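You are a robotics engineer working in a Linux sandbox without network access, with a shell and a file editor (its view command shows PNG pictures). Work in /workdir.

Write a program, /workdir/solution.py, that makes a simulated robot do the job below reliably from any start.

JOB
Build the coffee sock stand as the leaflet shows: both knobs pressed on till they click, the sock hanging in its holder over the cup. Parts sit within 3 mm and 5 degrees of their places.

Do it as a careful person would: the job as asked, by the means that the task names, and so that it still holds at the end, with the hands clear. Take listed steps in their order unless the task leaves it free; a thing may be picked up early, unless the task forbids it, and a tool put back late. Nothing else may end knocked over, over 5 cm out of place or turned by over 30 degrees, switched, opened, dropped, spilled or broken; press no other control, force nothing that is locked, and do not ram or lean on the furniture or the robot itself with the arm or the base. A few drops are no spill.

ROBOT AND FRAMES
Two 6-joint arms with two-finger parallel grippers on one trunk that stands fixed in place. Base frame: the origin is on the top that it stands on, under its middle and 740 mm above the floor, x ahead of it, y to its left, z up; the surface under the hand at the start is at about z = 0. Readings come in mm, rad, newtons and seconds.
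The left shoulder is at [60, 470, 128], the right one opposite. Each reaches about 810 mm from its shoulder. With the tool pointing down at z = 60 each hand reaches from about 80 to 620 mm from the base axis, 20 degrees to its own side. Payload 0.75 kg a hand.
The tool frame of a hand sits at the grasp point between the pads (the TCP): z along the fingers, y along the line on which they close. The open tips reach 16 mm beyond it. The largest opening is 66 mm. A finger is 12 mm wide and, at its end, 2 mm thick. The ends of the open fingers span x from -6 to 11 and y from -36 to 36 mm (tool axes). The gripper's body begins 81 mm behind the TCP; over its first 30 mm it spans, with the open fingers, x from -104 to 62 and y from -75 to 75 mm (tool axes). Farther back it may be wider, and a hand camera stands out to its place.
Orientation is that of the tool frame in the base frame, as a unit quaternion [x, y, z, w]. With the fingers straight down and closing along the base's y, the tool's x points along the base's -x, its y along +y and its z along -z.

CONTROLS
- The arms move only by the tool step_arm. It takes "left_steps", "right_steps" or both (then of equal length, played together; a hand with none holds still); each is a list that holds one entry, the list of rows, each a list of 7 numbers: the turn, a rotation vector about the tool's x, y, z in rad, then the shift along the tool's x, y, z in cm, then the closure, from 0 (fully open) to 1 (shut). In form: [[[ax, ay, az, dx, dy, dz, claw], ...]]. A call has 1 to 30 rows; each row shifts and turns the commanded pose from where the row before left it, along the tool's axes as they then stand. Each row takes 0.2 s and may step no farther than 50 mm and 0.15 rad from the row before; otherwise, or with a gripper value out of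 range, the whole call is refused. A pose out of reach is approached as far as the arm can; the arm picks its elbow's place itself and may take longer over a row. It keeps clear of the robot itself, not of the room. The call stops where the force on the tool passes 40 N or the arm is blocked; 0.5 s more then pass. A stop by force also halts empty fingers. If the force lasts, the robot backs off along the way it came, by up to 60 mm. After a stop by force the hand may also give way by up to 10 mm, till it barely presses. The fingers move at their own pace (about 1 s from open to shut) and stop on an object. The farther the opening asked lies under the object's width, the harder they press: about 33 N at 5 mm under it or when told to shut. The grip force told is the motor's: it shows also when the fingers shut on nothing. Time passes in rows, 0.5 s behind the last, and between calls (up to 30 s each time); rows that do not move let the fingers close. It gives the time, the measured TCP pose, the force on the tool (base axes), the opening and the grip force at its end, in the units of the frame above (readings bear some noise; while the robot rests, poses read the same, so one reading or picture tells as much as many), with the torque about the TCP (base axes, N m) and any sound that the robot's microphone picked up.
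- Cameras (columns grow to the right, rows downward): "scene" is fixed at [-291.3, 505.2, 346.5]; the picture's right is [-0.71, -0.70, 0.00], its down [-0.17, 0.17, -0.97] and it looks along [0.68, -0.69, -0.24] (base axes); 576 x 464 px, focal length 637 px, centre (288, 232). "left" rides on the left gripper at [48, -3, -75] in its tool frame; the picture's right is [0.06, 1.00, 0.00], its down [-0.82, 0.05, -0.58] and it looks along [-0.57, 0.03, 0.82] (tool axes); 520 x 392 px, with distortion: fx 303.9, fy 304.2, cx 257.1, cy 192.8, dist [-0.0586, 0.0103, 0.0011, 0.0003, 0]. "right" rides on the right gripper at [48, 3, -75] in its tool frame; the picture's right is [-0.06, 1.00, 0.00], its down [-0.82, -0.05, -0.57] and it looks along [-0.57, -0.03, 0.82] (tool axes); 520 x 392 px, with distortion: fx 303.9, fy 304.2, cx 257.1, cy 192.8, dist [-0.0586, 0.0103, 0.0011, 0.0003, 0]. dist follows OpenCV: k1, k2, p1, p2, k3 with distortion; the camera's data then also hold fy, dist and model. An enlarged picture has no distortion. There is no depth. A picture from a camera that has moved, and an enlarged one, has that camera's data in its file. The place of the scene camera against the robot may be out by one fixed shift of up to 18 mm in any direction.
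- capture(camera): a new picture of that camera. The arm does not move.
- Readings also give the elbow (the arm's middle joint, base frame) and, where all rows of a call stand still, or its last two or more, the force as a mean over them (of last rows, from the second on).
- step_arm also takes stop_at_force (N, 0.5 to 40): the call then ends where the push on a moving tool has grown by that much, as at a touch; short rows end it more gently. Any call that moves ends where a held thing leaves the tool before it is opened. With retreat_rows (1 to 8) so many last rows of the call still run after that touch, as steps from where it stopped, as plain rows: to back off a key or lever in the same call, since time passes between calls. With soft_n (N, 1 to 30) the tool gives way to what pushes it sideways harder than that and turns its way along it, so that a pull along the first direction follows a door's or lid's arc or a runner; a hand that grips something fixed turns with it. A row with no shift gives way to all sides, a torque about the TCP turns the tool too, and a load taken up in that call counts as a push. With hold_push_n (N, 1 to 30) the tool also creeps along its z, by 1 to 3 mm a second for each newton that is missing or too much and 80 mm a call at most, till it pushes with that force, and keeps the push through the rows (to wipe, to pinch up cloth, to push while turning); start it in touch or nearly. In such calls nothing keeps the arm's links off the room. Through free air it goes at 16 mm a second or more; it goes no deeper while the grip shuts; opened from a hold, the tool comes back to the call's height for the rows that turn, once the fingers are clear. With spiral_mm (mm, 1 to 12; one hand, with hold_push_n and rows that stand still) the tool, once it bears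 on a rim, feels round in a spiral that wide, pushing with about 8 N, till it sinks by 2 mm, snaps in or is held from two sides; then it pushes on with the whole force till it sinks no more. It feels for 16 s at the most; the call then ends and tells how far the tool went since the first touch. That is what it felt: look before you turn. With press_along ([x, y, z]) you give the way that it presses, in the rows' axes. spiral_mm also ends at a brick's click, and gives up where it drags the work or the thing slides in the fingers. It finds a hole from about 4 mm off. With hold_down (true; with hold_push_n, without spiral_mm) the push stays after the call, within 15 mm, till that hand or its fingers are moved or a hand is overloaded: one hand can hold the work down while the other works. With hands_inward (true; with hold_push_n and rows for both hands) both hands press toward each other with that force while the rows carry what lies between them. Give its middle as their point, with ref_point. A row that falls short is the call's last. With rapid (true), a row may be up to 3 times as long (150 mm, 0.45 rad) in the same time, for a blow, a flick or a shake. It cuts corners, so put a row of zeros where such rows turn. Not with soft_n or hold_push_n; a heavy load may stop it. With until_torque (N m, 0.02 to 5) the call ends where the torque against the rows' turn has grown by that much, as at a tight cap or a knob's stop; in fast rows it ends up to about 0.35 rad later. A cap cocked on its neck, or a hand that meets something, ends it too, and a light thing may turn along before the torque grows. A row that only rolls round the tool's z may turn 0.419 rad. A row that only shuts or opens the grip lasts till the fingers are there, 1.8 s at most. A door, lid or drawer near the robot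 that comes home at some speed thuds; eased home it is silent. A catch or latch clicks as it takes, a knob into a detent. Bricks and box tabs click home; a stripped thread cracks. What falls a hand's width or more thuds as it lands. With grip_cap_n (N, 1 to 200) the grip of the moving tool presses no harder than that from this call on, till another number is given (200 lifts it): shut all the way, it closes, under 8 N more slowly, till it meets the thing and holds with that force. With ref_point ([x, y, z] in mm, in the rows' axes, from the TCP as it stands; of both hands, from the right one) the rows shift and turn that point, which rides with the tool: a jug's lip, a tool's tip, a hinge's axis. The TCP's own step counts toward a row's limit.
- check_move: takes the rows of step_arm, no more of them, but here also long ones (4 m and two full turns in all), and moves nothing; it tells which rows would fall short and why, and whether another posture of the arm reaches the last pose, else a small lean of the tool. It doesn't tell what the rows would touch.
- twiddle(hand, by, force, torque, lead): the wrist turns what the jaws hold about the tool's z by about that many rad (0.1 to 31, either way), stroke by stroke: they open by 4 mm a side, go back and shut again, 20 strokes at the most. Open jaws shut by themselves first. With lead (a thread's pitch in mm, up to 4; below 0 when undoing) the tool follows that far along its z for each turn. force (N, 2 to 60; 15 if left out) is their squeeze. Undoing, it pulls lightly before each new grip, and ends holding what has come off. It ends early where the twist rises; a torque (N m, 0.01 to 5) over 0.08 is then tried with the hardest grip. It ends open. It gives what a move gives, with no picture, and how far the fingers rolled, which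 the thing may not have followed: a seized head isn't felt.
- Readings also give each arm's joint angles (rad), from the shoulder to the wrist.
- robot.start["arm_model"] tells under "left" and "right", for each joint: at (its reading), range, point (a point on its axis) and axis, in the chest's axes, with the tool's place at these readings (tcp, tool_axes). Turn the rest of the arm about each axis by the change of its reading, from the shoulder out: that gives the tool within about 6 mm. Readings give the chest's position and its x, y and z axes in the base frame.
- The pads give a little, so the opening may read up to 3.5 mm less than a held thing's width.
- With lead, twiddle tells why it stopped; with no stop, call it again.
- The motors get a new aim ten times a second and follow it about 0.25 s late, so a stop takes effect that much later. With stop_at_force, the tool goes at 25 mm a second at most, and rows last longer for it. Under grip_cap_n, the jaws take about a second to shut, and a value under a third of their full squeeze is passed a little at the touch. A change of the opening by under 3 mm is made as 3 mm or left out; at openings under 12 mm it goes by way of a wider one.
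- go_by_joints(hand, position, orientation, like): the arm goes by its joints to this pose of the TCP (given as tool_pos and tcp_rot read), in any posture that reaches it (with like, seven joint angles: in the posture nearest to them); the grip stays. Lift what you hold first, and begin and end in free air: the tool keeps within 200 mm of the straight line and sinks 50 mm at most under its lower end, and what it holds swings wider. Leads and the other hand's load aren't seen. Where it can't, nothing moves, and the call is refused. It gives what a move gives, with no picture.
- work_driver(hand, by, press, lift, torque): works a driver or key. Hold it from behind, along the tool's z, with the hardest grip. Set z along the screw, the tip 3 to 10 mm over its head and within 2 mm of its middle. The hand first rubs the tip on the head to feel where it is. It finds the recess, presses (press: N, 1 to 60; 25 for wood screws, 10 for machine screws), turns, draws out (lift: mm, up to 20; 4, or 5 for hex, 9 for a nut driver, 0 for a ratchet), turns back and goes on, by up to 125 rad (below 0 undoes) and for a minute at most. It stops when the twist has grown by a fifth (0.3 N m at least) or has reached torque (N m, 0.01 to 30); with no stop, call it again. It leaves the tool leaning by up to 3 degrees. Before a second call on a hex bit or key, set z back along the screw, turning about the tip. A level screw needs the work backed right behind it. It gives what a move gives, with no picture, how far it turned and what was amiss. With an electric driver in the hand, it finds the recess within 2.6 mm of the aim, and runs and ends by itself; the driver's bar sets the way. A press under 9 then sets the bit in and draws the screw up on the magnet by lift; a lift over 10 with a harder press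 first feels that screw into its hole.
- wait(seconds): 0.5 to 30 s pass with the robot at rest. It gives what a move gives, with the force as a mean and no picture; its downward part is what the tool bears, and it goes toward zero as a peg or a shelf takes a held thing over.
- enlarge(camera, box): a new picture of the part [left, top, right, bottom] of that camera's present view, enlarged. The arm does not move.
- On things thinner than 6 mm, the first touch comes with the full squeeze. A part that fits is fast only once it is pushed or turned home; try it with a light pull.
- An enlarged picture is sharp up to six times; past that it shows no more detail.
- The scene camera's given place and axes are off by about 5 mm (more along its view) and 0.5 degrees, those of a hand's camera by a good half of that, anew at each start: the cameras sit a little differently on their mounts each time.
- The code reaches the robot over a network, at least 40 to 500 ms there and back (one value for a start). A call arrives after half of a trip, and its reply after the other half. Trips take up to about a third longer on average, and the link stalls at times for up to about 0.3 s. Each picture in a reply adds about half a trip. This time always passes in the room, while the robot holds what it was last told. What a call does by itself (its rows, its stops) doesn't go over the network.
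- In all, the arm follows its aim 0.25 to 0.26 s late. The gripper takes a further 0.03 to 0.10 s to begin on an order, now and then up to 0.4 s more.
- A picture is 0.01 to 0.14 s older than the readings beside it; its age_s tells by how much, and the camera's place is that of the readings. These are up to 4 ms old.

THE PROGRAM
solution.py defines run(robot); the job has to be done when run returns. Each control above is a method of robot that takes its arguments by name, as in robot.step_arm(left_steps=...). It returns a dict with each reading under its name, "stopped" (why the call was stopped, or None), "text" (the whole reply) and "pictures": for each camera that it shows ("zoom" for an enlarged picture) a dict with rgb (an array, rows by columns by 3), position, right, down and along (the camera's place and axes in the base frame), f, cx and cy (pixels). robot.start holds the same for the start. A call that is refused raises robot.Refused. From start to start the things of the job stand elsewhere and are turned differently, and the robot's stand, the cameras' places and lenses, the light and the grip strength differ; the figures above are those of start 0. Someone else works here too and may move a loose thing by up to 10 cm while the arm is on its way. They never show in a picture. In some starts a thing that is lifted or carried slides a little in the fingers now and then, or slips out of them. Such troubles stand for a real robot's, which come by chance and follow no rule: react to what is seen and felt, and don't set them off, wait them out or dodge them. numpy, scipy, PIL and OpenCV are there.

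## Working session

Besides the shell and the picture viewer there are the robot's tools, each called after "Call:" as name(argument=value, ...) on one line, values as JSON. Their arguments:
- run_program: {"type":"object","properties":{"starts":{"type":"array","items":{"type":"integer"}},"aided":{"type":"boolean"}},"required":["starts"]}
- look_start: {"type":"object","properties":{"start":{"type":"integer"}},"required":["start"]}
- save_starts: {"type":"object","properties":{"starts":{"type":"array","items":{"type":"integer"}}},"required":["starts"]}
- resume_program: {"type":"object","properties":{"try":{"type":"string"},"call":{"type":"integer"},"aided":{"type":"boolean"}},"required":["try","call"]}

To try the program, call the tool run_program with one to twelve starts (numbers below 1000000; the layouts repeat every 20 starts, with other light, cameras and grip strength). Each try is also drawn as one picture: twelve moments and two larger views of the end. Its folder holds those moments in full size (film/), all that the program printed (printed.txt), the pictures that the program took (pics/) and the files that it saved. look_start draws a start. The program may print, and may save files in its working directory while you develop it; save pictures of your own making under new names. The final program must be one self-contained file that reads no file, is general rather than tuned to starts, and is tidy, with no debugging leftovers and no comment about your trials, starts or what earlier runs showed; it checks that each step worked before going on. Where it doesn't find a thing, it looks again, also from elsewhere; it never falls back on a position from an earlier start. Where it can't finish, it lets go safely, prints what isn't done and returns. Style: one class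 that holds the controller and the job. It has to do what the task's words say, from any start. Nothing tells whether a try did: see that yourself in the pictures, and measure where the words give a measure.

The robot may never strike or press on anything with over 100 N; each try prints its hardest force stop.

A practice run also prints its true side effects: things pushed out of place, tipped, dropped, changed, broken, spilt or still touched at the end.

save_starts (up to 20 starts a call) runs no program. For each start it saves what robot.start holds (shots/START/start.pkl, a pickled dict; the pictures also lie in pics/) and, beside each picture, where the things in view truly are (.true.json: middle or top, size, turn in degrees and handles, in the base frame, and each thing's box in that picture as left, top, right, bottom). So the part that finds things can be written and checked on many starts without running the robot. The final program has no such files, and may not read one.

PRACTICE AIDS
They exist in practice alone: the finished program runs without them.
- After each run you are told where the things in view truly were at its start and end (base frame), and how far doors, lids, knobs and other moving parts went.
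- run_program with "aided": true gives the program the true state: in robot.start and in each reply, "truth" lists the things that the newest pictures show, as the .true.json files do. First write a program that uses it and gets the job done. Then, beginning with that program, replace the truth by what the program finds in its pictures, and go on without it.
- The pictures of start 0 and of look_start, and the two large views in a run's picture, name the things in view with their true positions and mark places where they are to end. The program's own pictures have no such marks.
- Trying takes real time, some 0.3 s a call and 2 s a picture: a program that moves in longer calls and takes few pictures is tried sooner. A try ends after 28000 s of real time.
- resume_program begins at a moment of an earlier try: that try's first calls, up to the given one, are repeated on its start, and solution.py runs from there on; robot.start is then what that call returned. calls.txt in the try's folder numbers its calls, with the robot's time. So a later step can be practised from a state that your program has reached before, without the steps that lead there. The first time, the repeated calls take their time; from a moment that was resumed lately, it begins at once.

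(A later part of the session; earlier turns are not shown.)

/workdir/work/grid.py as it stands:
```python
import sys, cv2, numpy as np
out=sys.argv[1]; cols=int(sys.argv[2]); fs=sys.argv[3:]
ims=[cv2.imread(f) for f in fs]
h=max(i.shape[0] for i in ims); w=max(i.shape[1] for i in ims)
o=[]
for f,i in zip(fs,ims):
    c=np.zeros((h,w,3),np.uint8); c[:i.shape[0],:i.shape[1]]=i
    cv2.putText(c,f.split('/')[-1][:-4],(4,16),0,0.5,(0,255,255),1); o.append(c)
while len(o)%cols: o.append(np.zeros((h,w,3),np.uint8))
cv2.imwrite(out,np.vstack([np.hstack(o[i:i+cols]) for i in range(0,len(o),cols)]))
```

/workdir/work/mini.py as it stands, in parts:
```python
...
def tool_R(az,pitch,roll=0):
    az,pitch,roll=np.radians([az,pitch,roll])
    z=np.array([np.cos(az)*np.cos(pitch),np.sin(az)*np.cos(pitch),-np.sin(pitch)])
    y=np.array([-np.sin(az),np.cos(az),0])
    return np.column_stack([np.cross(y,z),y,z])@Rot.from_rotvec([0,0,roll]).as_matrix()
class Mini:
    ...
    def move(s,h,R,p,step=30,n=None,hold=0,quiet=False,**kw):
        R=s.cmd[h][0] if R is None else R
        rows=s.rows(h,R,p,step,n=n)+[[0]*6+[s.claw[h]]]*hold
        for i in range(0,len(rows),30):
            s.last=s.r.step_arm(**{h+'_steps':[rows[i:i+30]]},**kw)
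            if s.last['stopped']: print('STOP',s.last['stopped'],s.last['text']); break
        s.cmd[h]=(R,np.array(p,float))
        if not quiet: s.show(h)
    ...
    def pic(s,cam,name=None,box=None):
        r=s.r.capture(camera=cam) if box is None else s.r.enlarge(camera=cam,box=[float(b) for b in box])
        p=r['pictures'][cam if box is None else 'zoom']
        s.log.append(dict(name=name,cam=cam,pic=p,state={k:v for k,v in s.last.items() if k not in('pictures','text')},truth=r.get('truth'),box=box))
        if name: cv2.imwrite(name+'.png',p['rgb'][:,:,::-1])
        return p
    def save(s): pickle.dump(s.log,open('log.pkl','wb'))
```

View /workdir/work/g.png

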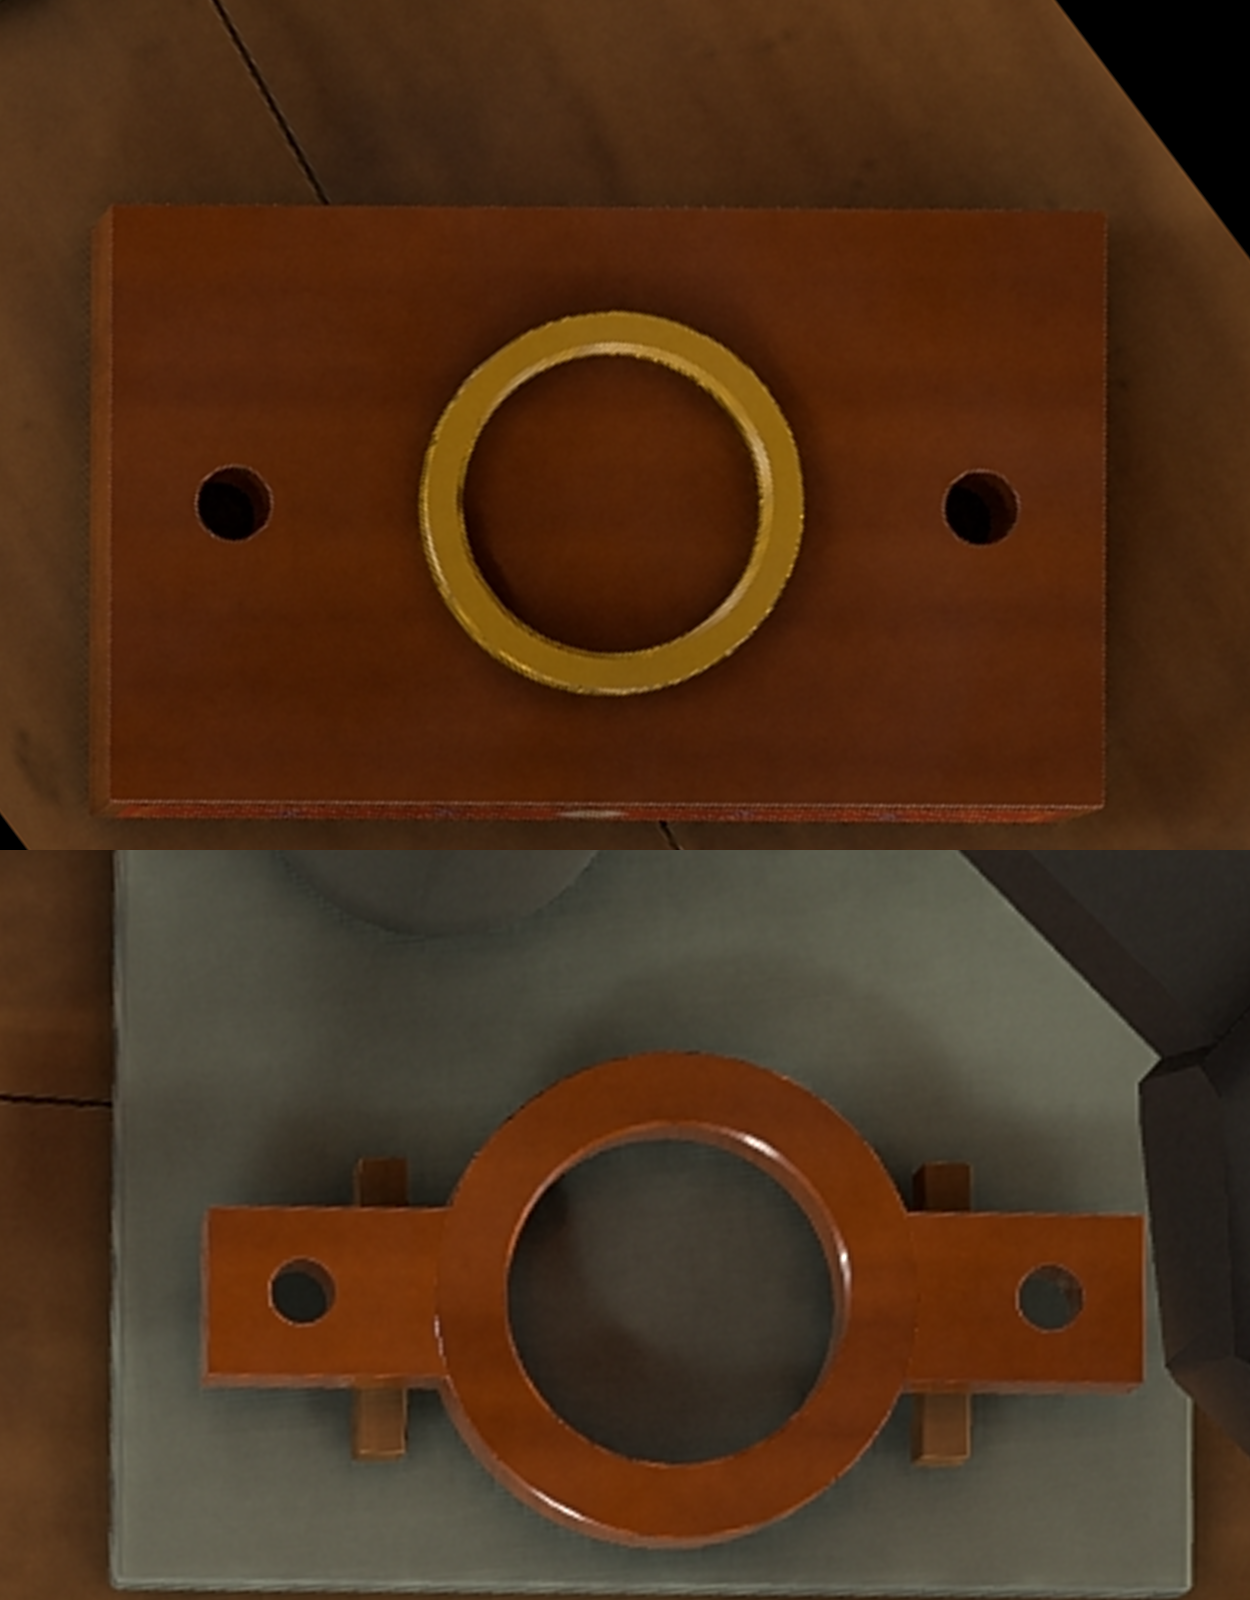

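View /workdir/work/g2.png

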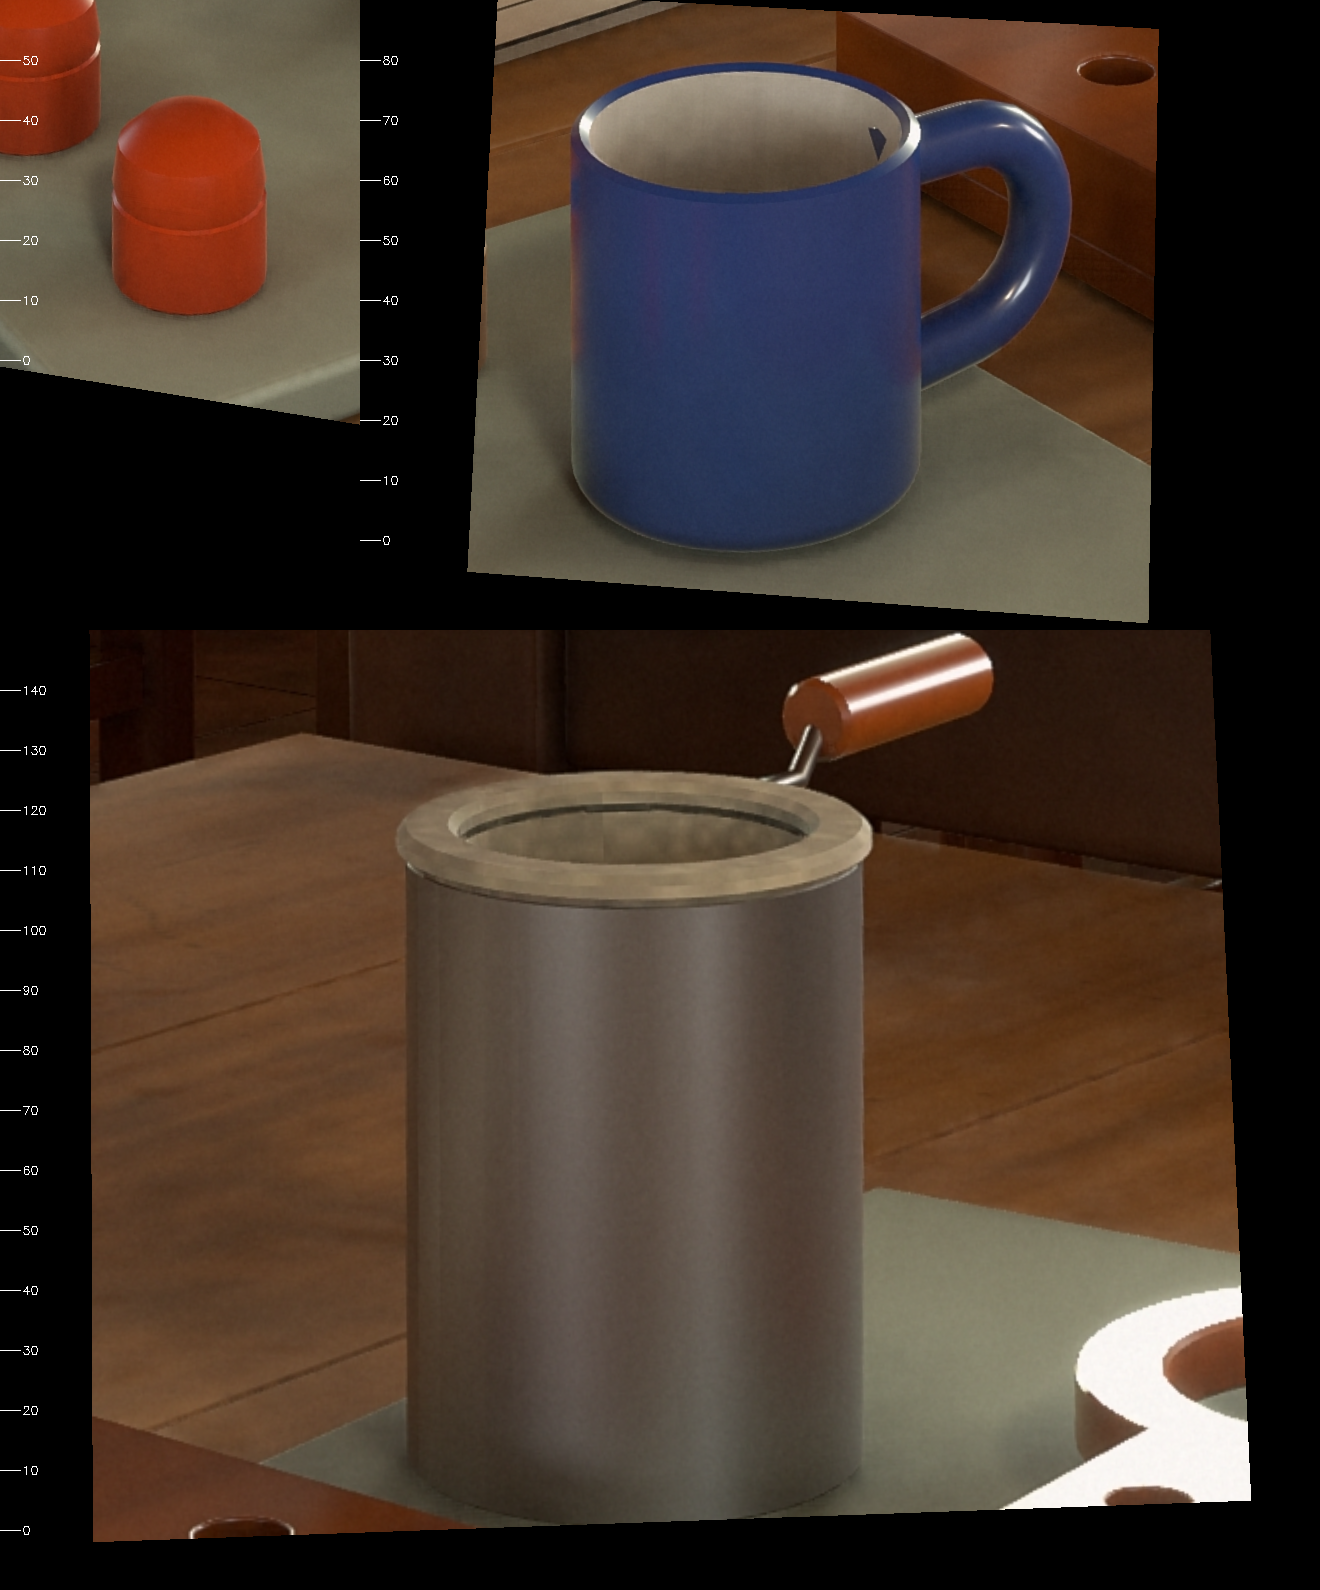

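```bash
cd /workdir; cat work/mini.py > solution.py; cat >> solution.py <<'E'
def proj(p,X):
    R=np.array([p['right'],p['down'],p['along']]); Y=R@(np.array(X)-p['position'])
    return np.array([Y[0]/Y[2]*p['f']+p['cx'],Y[1]/Y[2]*p['f']+p['cy']])
def run(robot):
    m=Mini(robot)
    T={}
    for t in robot.start['truth']:
        if 'size' in t: T.setdefault(t['name'],[]).append(t)
    print(robot.start['truth'])
    def zoom(h,p,X,k,name):
        u=proj(p,X); w=np.array([260,196])/k
        u=np.clip(u,w,np.array([520,392])-w)
        m.pic(h,name,[*(u-w),*(u+w)])
    c=lambda n,i=0: np.array(T[n][i]['centre'])
    def look(h,X,az,el,dist,name,ks=()):
        R=tool_R(az,el+30); a,e=np.radians([az,el])
        cam=X-dist*np.array([np.cos(a)*np.cos(e),np.sin(a)*np.cos(e),-np.sin(e)])
        m.move(h,R,cam-R@[48,0,-75],hold=1)
        p=m.pic(h,name)
        for j,k in enumerate(ks): zoom(h,p,X,k,name+'z%d'%j)
    for h in ('left','right'): m.move(h,None,m.cmd[h][1]+[-30,(30 if h=='left' else -30),40])
    m.move('left',tool_R(-30,90),[220,380,300]); m.move('right',tool_R(30,90),[220,-380,300])
    m.pic('scene','scene')
    b=c('sock stand base')
    look('right',b,60,55,340,'b1',[2]); look('right',b,95,45,330,'b2',[2]); look('right',b,35,60,330,'b3',[2])
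    s=c('coffee sock')+[0,0,40]
    look('right',s,30,55,260,'s1',[2]); look('right',s,70,45,250,'s2',[2]); look('right',s,0,45,250,'s3',[2])
    s=c('sock holder')
    look('right',s,0,75,280,'h1',[1.6]); look('right',s,70,60,280,'h2',[1.8])
    m.move('right',tool_R(30,90),[220,-380,300])
    p=(c('turned post',0)+c('turned post',1))/2
    look('left',p,-40,45,300,'p1',[1.7]); look('left',p,-10,35,260,'p2',[1.3]); look('left',p,-65,30,270,'p3',[1.3])
    m.move('left',tool_R(-30,90),[220,380,300])
    k=c('little enamel cup')
    look('left',k,-55,55,260,'c1',[3]);look('left',k,-85,45,230,'c2',[3])
    k=c('post knob')
    look('left',k,-55,55,220,'k1',[4])
    m.move('left',tool_R(-30,90),[200,380,300])
    look('left',b,-75,50,420,'b4',[2.5])
    m.save()
E
```

```text
(no output)
```

Call:
run_program(starts=[4,8,10,19], aided=true)

```text
start 4: the program ran to its end; ended at 52 s after 53 calls; force stops 0; side effects: none; picture: runs/006_start4/film.png
truly, at the start (base frame, mm): sock stand base middle [270.0, -47.0, 18.0], turned -89.0 degrees; turned post middle [350.0, 245.0, 121.0], turned -90.0 degrees; turned post middle [350.0, 170.0, 121.0], turned -90.0 degrees; sock holder middle [242.0, -306.0, 26.0], turned -85.0 degrees; coffee sock middle [355.0, -285.0, 71.0], turned -85.0 degrees; little enamel cup middle [273.0, 126.0, 39.0], turned -54.0 degrees; post knob middle [225.0, 255.0, 24.0], turned -90.0 degrees; post knob middle [283.0, 225.0, 24.0], turned 134.0 degrees; post board middle [290.0, 190.0, 15.0], turned -90.0 degrees; sock board middle [297.0, -301.0, 55.0], turned -85.0 degrees; sock stand leaflet middle [596.0, -35.0, 133.0], turned -97.0 degrees
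truly, at the end (base frame, mm): sock stand base middle [270.0, -47.0, 18.0], turned -89.0 degrees; turned post middle [350.0, 245.0, 121.0], turned -90.0 degrees; turned post middle [350.0, 170.0, 121.0], turned -90.0 degrees; sock holder middle [242.0, -306.0, 26.0], turned -85.0 degrees; coffee sock middle [355.0, -285.0, 71.0], turned -85.0 degrees; little enamel cup middle [273.0, 126.0, 39.0], turned -54.0 degrees; post knob middle [225.0, 255.0, 24.0], turned -90.0 degrees; post knob middle [283.0, 225.0, 24.0], turned 134.0 degrees; post board middle [290.0, 190.0, 15.0], turned -90.0 degrees; sock board middle [297.0, -301.0, 55.0], turned -85.0 degrees
1.527, -0.009, 1.573, 0.649] w 66.0
right t 17.6 cmd [ 272.92 -332.39  253.45] err [ 0.18  1.19 -1.45] rot [0.15 0.18 0.06] F [4.8, 4.0, 3.2] q [0.578, -0.4, 0.0, 1.892, -0.002, 1.564, 0.052] w 66.0
right t 20.0 cmd [ 317.04 -389.31  227.76] err [-1.94 -0.89  4.54] rot [ 0.82 -0.67 -0.36] F [-1.5, -0.5, 2.0] q [0.122, -0.405, 0.0, 1.984, 0.246, 1.429, -1.115] w 66.0
right t 23.3 cmd [ 244.   -285.    227.76] err [-1.4  -2.8   0.94] rot [ 0.92 -0.4   0.01] F [-1.9, -4.5, -4.4] q [0.944, -0.457, 0.0, 2.035, -0.211, 1.395, 0.965] w 66.0
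right t 25.6 cmd [ 196.48 -306.    211.59] err [ 0.52 -0.2   3.81] rot [ 1.22 -1.45 -0.39] F [-1.1, -0.2, 1.4] q [0.714, -0.382, 0.0, 2.016, 0.173, 1.67, 0.721] w 66.0
right t 29.1 cmd [ 210.53 -392.45  193.49] err [ 0.67 -1.35  0.41] rot [ 0.57 -0.02  0.05] F [4.5, 1.9, 2.6] q [0.457, -0.641, 0.0, 2.246, 0.009, 1.531, -0.768] w 66.0
right t 31.2 cmd [ 220. -380.  300.] err [-3.1 -3.  -0.5] rot [ 0.93 -0.82  0.16] F [-2.6, -2.2, -5.3] q [0.497, -0.571, 0.0, 1.848, 0.007, 1.843, -0.028] w 66.0
left t 32.6 cmd [237.88 301.58 273.11] err [-0.28  0.72  2.09] rot [-0.6  -0.44  0.18] F [2.8, -1.5, 3.5] q [0.771, -0.546, 0.0, 1.941, -0.017, 1.475, 0.075] w 66.0
left t 34.8 cmd [214.31 231.43 222.44] err [-1.71  1.47  5.66] rot [-1.25 -0.65 -0.02] F [1.3, 0.2, 3.1] q [1.269, -0.428, 0.0, 2.058, -0.403, 1.3, 1.166] w 66.0
left t 37.8 cmd [284.6  347.76 215.05] err [-3.3  -0.46 -0.35] rot [-0.73 -0.17  0.22] F [-3.9, -1.3, -4.6] q [0.169, -0.593, 0.0, 2.243, 0.466, 1.206, -1.066] w 66.0
left t 40.1 cmd [220. 380. 300.] err [-1.5  2.3 -1.1] rot [-1.12 -0.65 -0.13] F [-3.0, 2.1, -5.6] q [0.49, -0.564, 0.0, 1.847, 0.014, 1.841, -0.033] w 66.0
left t 42.6 cmd [218.64 203.64 181.45] err [-1.04  3.46  4.25] rot [-0.53 -0.27  0.43] F [-1.0, 3.6, -0.4] q [1.035, -0.225, 0.0, 1.962, -0.007, 1.307, 0.084] w 66.0
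left t 44.7 cmd [264.56 222.49 141.61] err [0.04 0.11 6.49] rot [-0.67 -0.91  0.11] F [0.3, 0.4, 3.2] q [0.777, -0.225, 0.0, 2.114, 0.192, 1.04, -0.787] w 66.0
left t 46.9 cmd [183.8  313.84 133.68] err [ 2.5  -0.44 -0.08] rot [-0.52 -0.55 -0.13] F [4.4, -3.7, 0.1] q [0.887, -0.553, 0.0, 2.402, 0.005, 1.196, -0.077] w 66.0
left t 49.1 cmd [200. 380. 300.] err [-3.2  1.2 -0.7] rot [-0.7  -0.41 -0.38] F [-2.7, 0.7, -4.6] q [0.567, -0.616, 0.0, 1.876, 0.007, 1.869, 0.037] w 66.0
left t 51.5 cmd [215.73 155.53 274.21] err [-1.33  3.87  2.69] rot [-0.34 -0.4   0.53] F [-3.4, 5.9, -3.8] q [1.091, -0.15, 0.0, 1.587, 0.033, 1.527, -0.209] w 66.0

start 8: the program ran to its end; ended at 51 s after 53 calls; force stops 0; side effects: none; picture: runs/006_start8/film.png
truly, at the start (base frame, mm): sock stand base middle [278.0, -46.0, 18.0], turned 58.0 degrees; turned post middle [350.0, 245.0, 121.0], turned -90.0 degrees; turned post middle [350.0, 170.0, 121.0], turned -90.0 degrees; sock holder middle [244.0, -289.0, 26.0], turned -90.0 degrees; coffee sock middle [359.0, -278.0, 71.0], turned -90.0 degrees; little enamel cup middle [262.0, 168.0, 39.0], turned 105.0 degrees; post knob middle [225.0, 255.0, 24.0], turned -90.0 degrees; post knob middle [283.0, 255.0, 24.0], turned -90.0 degrees; post board middle [290.0, 190.0, 15.0], turned -90.0 degrees; sock board middle [299.0, -289.0, 55.0], turned -90.0 degrees; sock stand leaflet middle [630.0, -11.0, 133.0], turned -91.0 degrees
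truly, at the end (base frame, mm): sock stand base middle [278.0, -46.0, 18.0], turned 58.0 degrees; turned post middle [350.0, 245.0, 121.0], turned -90.0 degrees; turned post middle [350.0, 170.0, 121.0], turned -90.0 degrees; sock holder middle [244.0, -289.0, 26.0], turned -90.0 degrees; coffee sock middle [359.0, -278.0, 71.0], turned -90.0 degrees; little enamel cup middle [262.0, 168.0, 39.0], turned 105.0 degrees; post knob middle [225.0, 255.0, 24.0], turned -90.0 degrees; post knob middle [283.0, 255.0, 24.0], turned -90.0 degrees; post board middle [290.0, 190.0, 15.0], turned -90.0 degrees; sock board middle [299.0, -289.0, 55.0], turned -90.0 degrees
 1.504, -0.005, 1.581, 0.628] w 66.0
right t 17.2 cmd [ 276.92 -325.39  253.45] err [ 1.68  3.59 -1.45] rot [-0.03  0.01 -0.2 ] F [4.7, 4.6, 3.9] q [0.6, -0.367, 0.0, 1.866, -0.007, 1.557, 0.079] w 66.0
right t 19.6 cmd [ 321.04 -382.31  227.76] err [-1.24  0.51  4.54] rot [ 0.57 -0.62  0.22] F [-0.2, 0.9, 3.7] q [0.155, -0.382, 0.0, 1.967, 0.239, 1.422, -1.091] w 66.0
right t 23.0 cmd [ 248.   -278.    227.76] err [-1.5  -3.8   1.84] rot [ 0.42 -0.4   0.29] F [-1.7, -4.6, -5.0] q [0.949, -0.429, 0.0, 2.011, -0.215, 1.398, 0.963] w 66.0
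right t 25.1 cmd [ 198.48 -289.    211.59] err [-0.98 -0.3   3.61] rot [ 0.7  -0.86  0.02] F [-3.3, -2.4, -2.0] q [0.763, -0.332, 0.0, 1.976, 0.18, 1.669, 0.763] w 66.0
right t 28.5 cmd [ 212.53 -375.45  193.49] err [0.67 1.15 0.91] rot [ 0.28  0.2  -0.2 ] F [4.3, 2.6, 3.5] q [0.552, -0.593, 0.0, 2.218, 0.005, 1.52, -0.667] w 66.0
right t 30.7 cmd [ 220. -380.  300.] err [-2.9 -2.2 -1.3] rot [ 0.62 -0.55  0.49] F [-4.6, -0.5, -6.9] q [0.503, -0.565, 0.0, 1.848, 0.007, 1.847, -0.03] w 66.0
left t 32.1 cmd [237.88 301.58 273.11] err [ 0.72 -0.18  1.49] rot [-0.36 -0.15  0.11] F [3.0, -1.0, 5.4] q [0.771, -0.538, 0.0, 1.937, -0.017, 1.475, 0.073] w 66.0
left t 34.3 cmd [214.31 231.43 222.44] err [0.29 1.47 6.56] rot [-0.74 -0.33 -0.03] F [-0.7, 0.1, 4.2] q [1.262, -0.422, 0.0, 2.049, -0.4, 1.307, 1.154] w 66.0
left t 37.3 cmd [284.6  347.76 215.05] err [-3.1   2.04  0.15] rot [-0.37 -0.18 -0.1 ] F [-5.4, -0.8, -4.8] q [0.159, -0.593, 0.0, 2.238, 0.463, 1.216, -1.08] w 66.0
left t 39.6 cmd [220. 380. 300.] err [-2.6  1.8 -1.2] rot [-1.03 -0.32 -0.27] F [-2.6, 2.9, -6.0] q [0.497, -0.564, 0.0, 1.848, 0.012, 1.845, -0.028] w 66.0
left t 41.7 cmd [207.64 245.64 181.45] err [-1.44 -1.14  5.15] rot [-1.04 -0.52  0.27] F [-0.4, -0.1, 3.8] q [0.997, -0.356, 0.0, 2.077, -0.002, 1.316, 0.042] w 66.0
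left t 43.8 cmd [253.56 264.49 141.61] err [ 0.74 -0.39  5.79] rot [-0.74 -0.87 -0.15] F [1.5, -0.2, 5.2] q [0.682, -0.344, 0.0, 2.222, 0.213, 1.07, -0.89] w 66.0
left t 46.0 cmd [183.8  313.84 133.68] err [ 2.6  -2.44  1.32] rot [-0.32 -0.39  0.03] F [5.6, -4.7, 1.0] q [0.892, -0.546, 0.0, 2.391, 0.005, 1.201, -0.07] w 66.0
left t 48.2 cmd [200. 380. 300.] err [-2.5  1.1 -0.8] rot [-0.81 -0.38 -0.49] F [-3.4, 1.2, -6.3] q [0.564, -0.614, 0.0, 1.876, 0.009, 1.868, 0.033] w 66.0
left t 50.6 cmd [223.73 156.53 274.21] err [-0.23  6.67  1.49] rot [-0.02 -0.37  0.37] F [-3.2, 5.5, -3.2] q [1.059, -0.143, 0.0, 1.583, 0.038, 1.531, -0.243] w 66.0

start 10: the program ran to its end; ended at 73 s after 53 calls; force stops 0; side effects: none; picture: runs/006_start10/film.png
truly, at the start (base frame, mm): sock stand base middle [273.0, -11.0, 18.0], turned -29.0 degrees; turned post middle [350.0, 295.0, 121.0], turned -90.0 degrees; turned post middle [350.0, 220.0, 121.0], turned -90.0 degrees; sock holder middle [221.0, -289.0, 26.0], turned -87.0 degrees; coffee sock middle [351.0, -297.0, 68.0], turned 78.0 degrees; little enamel cup middle [245.0, 196.0, 39.0], turned -90.0 degrees; post knob middle [235.0, 277.0, 24.0], turned -77.0 degrees; post knob middle [283.0, 305.0, 24.0], turned -90.0 degrees; post board middle [290.0, 240.0, 15.0], turned -90.0 degrees; sock board middle [276.0, -286.0, 55.0], turned -87.0 degrees; sock stand leaflet middle [607.0, 101.0, 133.0], turned -91.0 degrees; brown mailer middle [300.0, 0.0, -106.0], turned -90.0 degrees
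truly, at the end (base frame, mm): sock stand base middle [273.0, -11.0, 18.0], turned -29.0 degrees; turned post middle [350.0, 295.0, 121.0], turned -90.0 degrees; turned post middle [350.0, 220.0, 121.0], turned -90.0 degrees; sock holder middle [221.0, -289.0, 26.0], turned -87.0 degrees; coffee sock middle [351.0, -297.0, 68.0], turned 78.0 degrees; little enamel cup middle [245.0, 196.0, 39.0], turned -90.0 degrees; post board middle [290.0, 240.0, 15.0], turned -90.0 degrees; sock board middle [276.0, -286.0, 55.0], turned -87.0 degrees; sock stand leaflet middle [607.0, 101.0, 133.0], turned -91.0 degrees
6, 0.155, 0.0, 1.361, -0.007, 1.62, 0.661] w 65.9
right t 23.6 cmd [ 268.92 -344.39  250.45] err [2.58 0.79 0.65] rot [ 0.38  0.24 -0.15] F [5.1, 3.9, 3.1] q [0.532, -0.426, 0.0, 1.916, 0.009, 1.566, 0.01] w 65.9
right t 27.3 cmd [ 313.04 -401.31  224.76] err [-1.24 -0.39  4.04] rot [ 0.55 -0.74 -0.12] F [-0.8, -0.3, 4.1] q [0.077, -0.419, 0.0, 2.007, 0.25, 1.435, -1.164] w 65.9
right t 31.9 cmd [ 240.   -297.    224.76] err [-1.6  -2.7   0.54] rot [ 0.45 -0.06  0.06] F [-3.3, -4.9, -5.4] q [0.929, -0.492, 0.0, 2.072, -0.208, 1.398, 0.948] w 65.9
right t 35.4 cmd [ 175.48 -289.    211.59] err [-0.08 -2.    2.11] rot [ 0.77 -0.75 -0.33] F [-3.8, -2.6, -3.4] q [0.82, -0.387, 0.0, 2.028, 0.192, 1.662, 0.824] w 65.9
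right t 40.0 cmd [ 189.53 -375.45  193.49] err [0.67 1.05 0.01] rot [ 0.44  0.17 -0.11] F [3.8, 3.8, 4.3] q [0.623, -0.667, 0.0, 2.262, 0.007, 1.545, -0.597] w 65.9
right t 43.5 cmd [ 220. -380.  300.] err [-2.7 -3.  -0.7] rot [ 0.64 -0.18  0.38] F [-5.0, -1.8, -5.9] q [0.494, -0.562, 0.0, 1.845, 0.01, 1.85, -0.035] w 65.9
left t 45.3 cmd [237.88 351.58 273.11] err [0.22 0.12 1.49] rot [0.08 0.06 0.14] F [3.8, -3.2, 4.3] q [0.552, -0.635, 0.0, 1.997, 0.037, 1.525, -0.143] w 65.9
left t 48.7 cmd [214.31 281.43 222.44] err [-1.41  0.57  4.76] rot [-0.89 -0.43  0.06] F [0.4, -0.1, 2.3] q [1.19, -0.586, 0.0, 2.168, -0.38, 1.319, 1.07] w 65.9
left t 53.0 cmd [284.6  397.76 215.05] err [-3.3   1.44  0.35] rot [-0.6   0.04  0.24] F [-3.6, -1.6, -4.2] q [-0.117, -0.595, 0.0, 2.241, 0.517, 1.349, -1.326] w 65.9
left t 56.6 cmd [220. 380. 300.] err [-1.7  0.5 -0.1] rot [-0.76 -0.63 -0.16] F [-2.9, 2.0, -4.6] q [0.508, -0.56, 0.0, 1.841, 0.007, 1.845, -0.017] w 65.9
left t 59.0 cmd [190.64 273.64 181.45] err [0.36 1.86 4.15] rot [-0.89 -0.47  0.53] F [0.1, 0.7, 4.1] q [0.979, -0.473, 0.0, 2.171, -0.002, 1.34, 0.026] w 65.9
left t 62.4 cmd [236.56 292.49 141.61] err [-0.56  0.61  5.09] rot [-0.43 -0.65  0.15] F [0.0, -0.6, 3.1] q [0.634, -0.456, 0.0, 2.313, 0.218, 1.105, -0.93] w 65.9
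left t 65.8 cmd [193.8  335.84 133.68] err [ 1.8  -0.34  0.82] rot [-0.41 -0.09 -0.09] F [5.2, -2.7, 0.7] q [0.759, -0.59, 0.0, 2.421, 0.021, 1.218, -0.209] w 65.9
left t 69.2 cmd [200. 380. 300.] err [-2.3  1.4 -0.2] rot [-0.73 -0.52 -0.38] F [-2.9, 1.5, -4.8] q [0.564, -0.616, 0.0, 1.873, 0.007, 1.869, 0.035] w 65.9
left t 71.7 cmd [218.73 191.53 274.21] err [-3.53  4.77  0.79] rot [ 0.3  -0.32  0.53] F [-1.6, 5.0, -3.4] q [1.03, -0.248, 0.0, 1.691, 0.04, 1.534, -0.271] w 65.9

start 19: the program ran to its end; ended at 50 s after 53 calls; force stops 0; side effects: none; picture: runs/006_start19/film.png
truly, at the start (base frame, mm): sock stand base middle [308.0, -14.0, 18.0], turned 4.0 degrees; turned post middle [357.0, 284.0, 121.0], turned -90.0 degrees; turned post middle [357.0, 209.0, 121.0], turned -90.0 degrees; sock holder middle [246.0, -282.0, 26.0], turned -69.0 degrees; coffee sock middle [349.0, -230.0, 71.0], turned -69.0 degrees; little enamel cup middle [286.0, 182.0, 39.0], turned -109.0 degrees; post knob middle [232.0, 295.0, 24.0], turned -90.0 degrees; post knob middle [290.0, 295.0, 24.0], turned -90.0 degrees; post board middle [297.0, 229.0, 15.0], turned -90.0 degrees; sock board middle [297.0, -262.0, 55.0], turned -69.0 degrees; sock stand leaflet middle [584.0, 51.0, 133.0], turned -85.0 degrees
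truly, at the end (base frame, mm): sock stand base middle [308.0, -14.0, 18.0], turned 4.0 degrees; turned post middle [357.0, 284.0, 121.0], turned -90.0 degrees; turned post middle [357.0, 209.0, 121.0], turned -90.0 degrees; sock holder middle [246.0, -282.0, 26.0], turned -69.0 degrees; coffee sock middle [349.0, -230.0, 71.0], turned -69.0 degrees; little enamel cup middle [286.0, 182.0, 39.0], turned -109.0 degrees; post knob middle [232.0, 295.0, 24.0], turned -90.0 degrees; post knob middle [290.0, 295.0, 24.0], turned -90.0 degrees; post board middle [297.0, 229.0, 15.0], turned -90.0 degrees; sock board middle [297.0, -262.0, 55.0], turned -69.0 degrees; sock stand leaflet middle [584.0, 51.0, 133.0], turned -85.0 degrees
4, -0.007, 1.635, 0.588] w 66.1
right t 17.2 cmd [ 266.92 -277.39  253.45] err [ 0.98  2.39 -2.35] rot [-0.24  0.31  0.05] F [4.9, 6.1, 3.3] q [0.768, -0.293, 0.0, 1.806, -0.021, 1.553, 0.241] w 66.1
right t 19.5 cmd [ 311.04 -334.31  227.76] err [ 0.26 -0.19  0.44] rot [ 0.37  0.13 -0.18] F [4.2, 1.6, 3.8] q [0.351, -0.363, 0.0, 1.962, 0.209, 1.375, -0.892] w 66.1
right t 22.8 cmd [ 238.   -230.    227.76] err [-3.5  -2.9   2.24] rot [ 0.36 -0.51 -0.07] F [-2.4, -5.8, -3.4] q [1.096, -0.309, 0.0, 1.913, -0.239, 1.412, 1.119] w 66.1
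right t 24.9 cmd [ 200.48 -282.    211.59] err [-0.68  0.2   5.51] rot [ 1.02 -1.33 -0.13] F [0.4, 1.3, 3.6] q [0.78, -0.316, 0.0, 1.955, 0.182, 1.662, 0.782] w 66.1
right t 28.3 cmd [ 214.53 -368.45  193.49] err [-0.13  0.55  0.81] rot [ 0.12  0.23 -0.2 ] F [4.8, 3.5, 3.0] q [0.579, -0.578, 0.0, 2.208, 0.005, 1.513, -0.641] w 66.1
right t 30.4 cmd [ 220. -380.  300.] err [-4.2 -2.6 -0.2] rot [ 0.73 -0.52  0.49] F [-4.3, -0.8, -5.9] q [0.504, -0.569, 0.0, 1.847, 0.007, 1.848, -0.026] w 66.1
left t 31.8 cmd [244.88 340.58 273.11] err [ 0.62 -0.18  0.59] rot [-0.07  0.14  0.63] F [3.7, -3.4, 4.1] q [0.581, -0.597, 0.0, 1.976, 0.031, 1.504, -0.105] w 66.1
left t 34.0 cmd [221.31 270.43 222.44] err [-0.91  0.87  4.86] rot [-1.02 -0.67  0.03] F [0.6, 0.0, 3.6] q [1.175, -0.545, 0.0, 2.142, -0.38, 1.295, 1.061] w 66.1
left t 36.9 cmd [291.6  386.76 215.05] err [-3.4   0.14 -1.85] rot [-0.65 -0.19  0.4 ] F [-3.4, -1.5, -3.6] q [-0.049, -0.578, 0.0, 2.239, 0.511, 1.297, -1.272] w 66.1
left t 39.2 cmd [220. 380. 300.] err [-1.9  3.1 -2.3] rot [-0.87 -0.6  -0.02] F [-2.5, 2.6, -4.9] q [0.492, -0.567, 0.0, 1.854, 0.009, 1.84, -0.03] w 66.1
left t 41.2 cmd [231.64 259.64 181.45] err [-0.44  0.16  4.05] rot [-0.89 -0.74  0.13] F [0.2, 0.1, 3.1] q [0.883, -0.349, 0.0, 2.075, 0.005, 1.309, -0.077] w 66.1
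left t 43.3 cmd [277.56 278.49 141.61] err [ 0.64 -0.79  3.69] rot [-0.66 -1.05  0.29] F [0.0, 0.0, 4.1] q [0.585, -0.304, 0.0, 2.196, 0.23, 1.075, -0.991] w 66.1
left t 45.5 cmd [190.8  353.84 133.68] err [ 0.3  -1.84  0.12] rot [-0.57 -0.39  0.02] F [5.4, -3.3, 1.5] q [0.703, -0.651, 0.0, 2.457, 0.026, 1.239, -0.265] w 66.1
left t 47.7 cmd [200. 380. 300.] err [-3.3  1.4 -3.1] rot [-0.56 -0.32 -0.6 ] F [-2.6, 1.0, -5.0] q [0.569, -0.618, 0.0, 1.885, 0.005, 1.864, 0.037] w 66.1
left t 50.0 cmd [253.73 188.53 274.21] err [-2.03  2.77 -0.01] rot [ 0.04 -0.25  0.68] F [-4.0, 6.0, -3.4] q [0.934, -0.169, 0.0, 1.616, 0.059, 1.532, -0.363] w 66.1
```

```bash
cd /workdir; d=runs/006_start10; python3 work/grid.py work/g.png 4 $d/b1.png $d/b1z0.png $d/b2z0.png $d/s1z0.png $d/s2z0.png $d/s3z0.png $d/h1z0.png $d/h2z0.png $d/p1z0.png $d/p2z0.png $d/c1z0.png $d/k1z0.png
```

```text
(no output)
```

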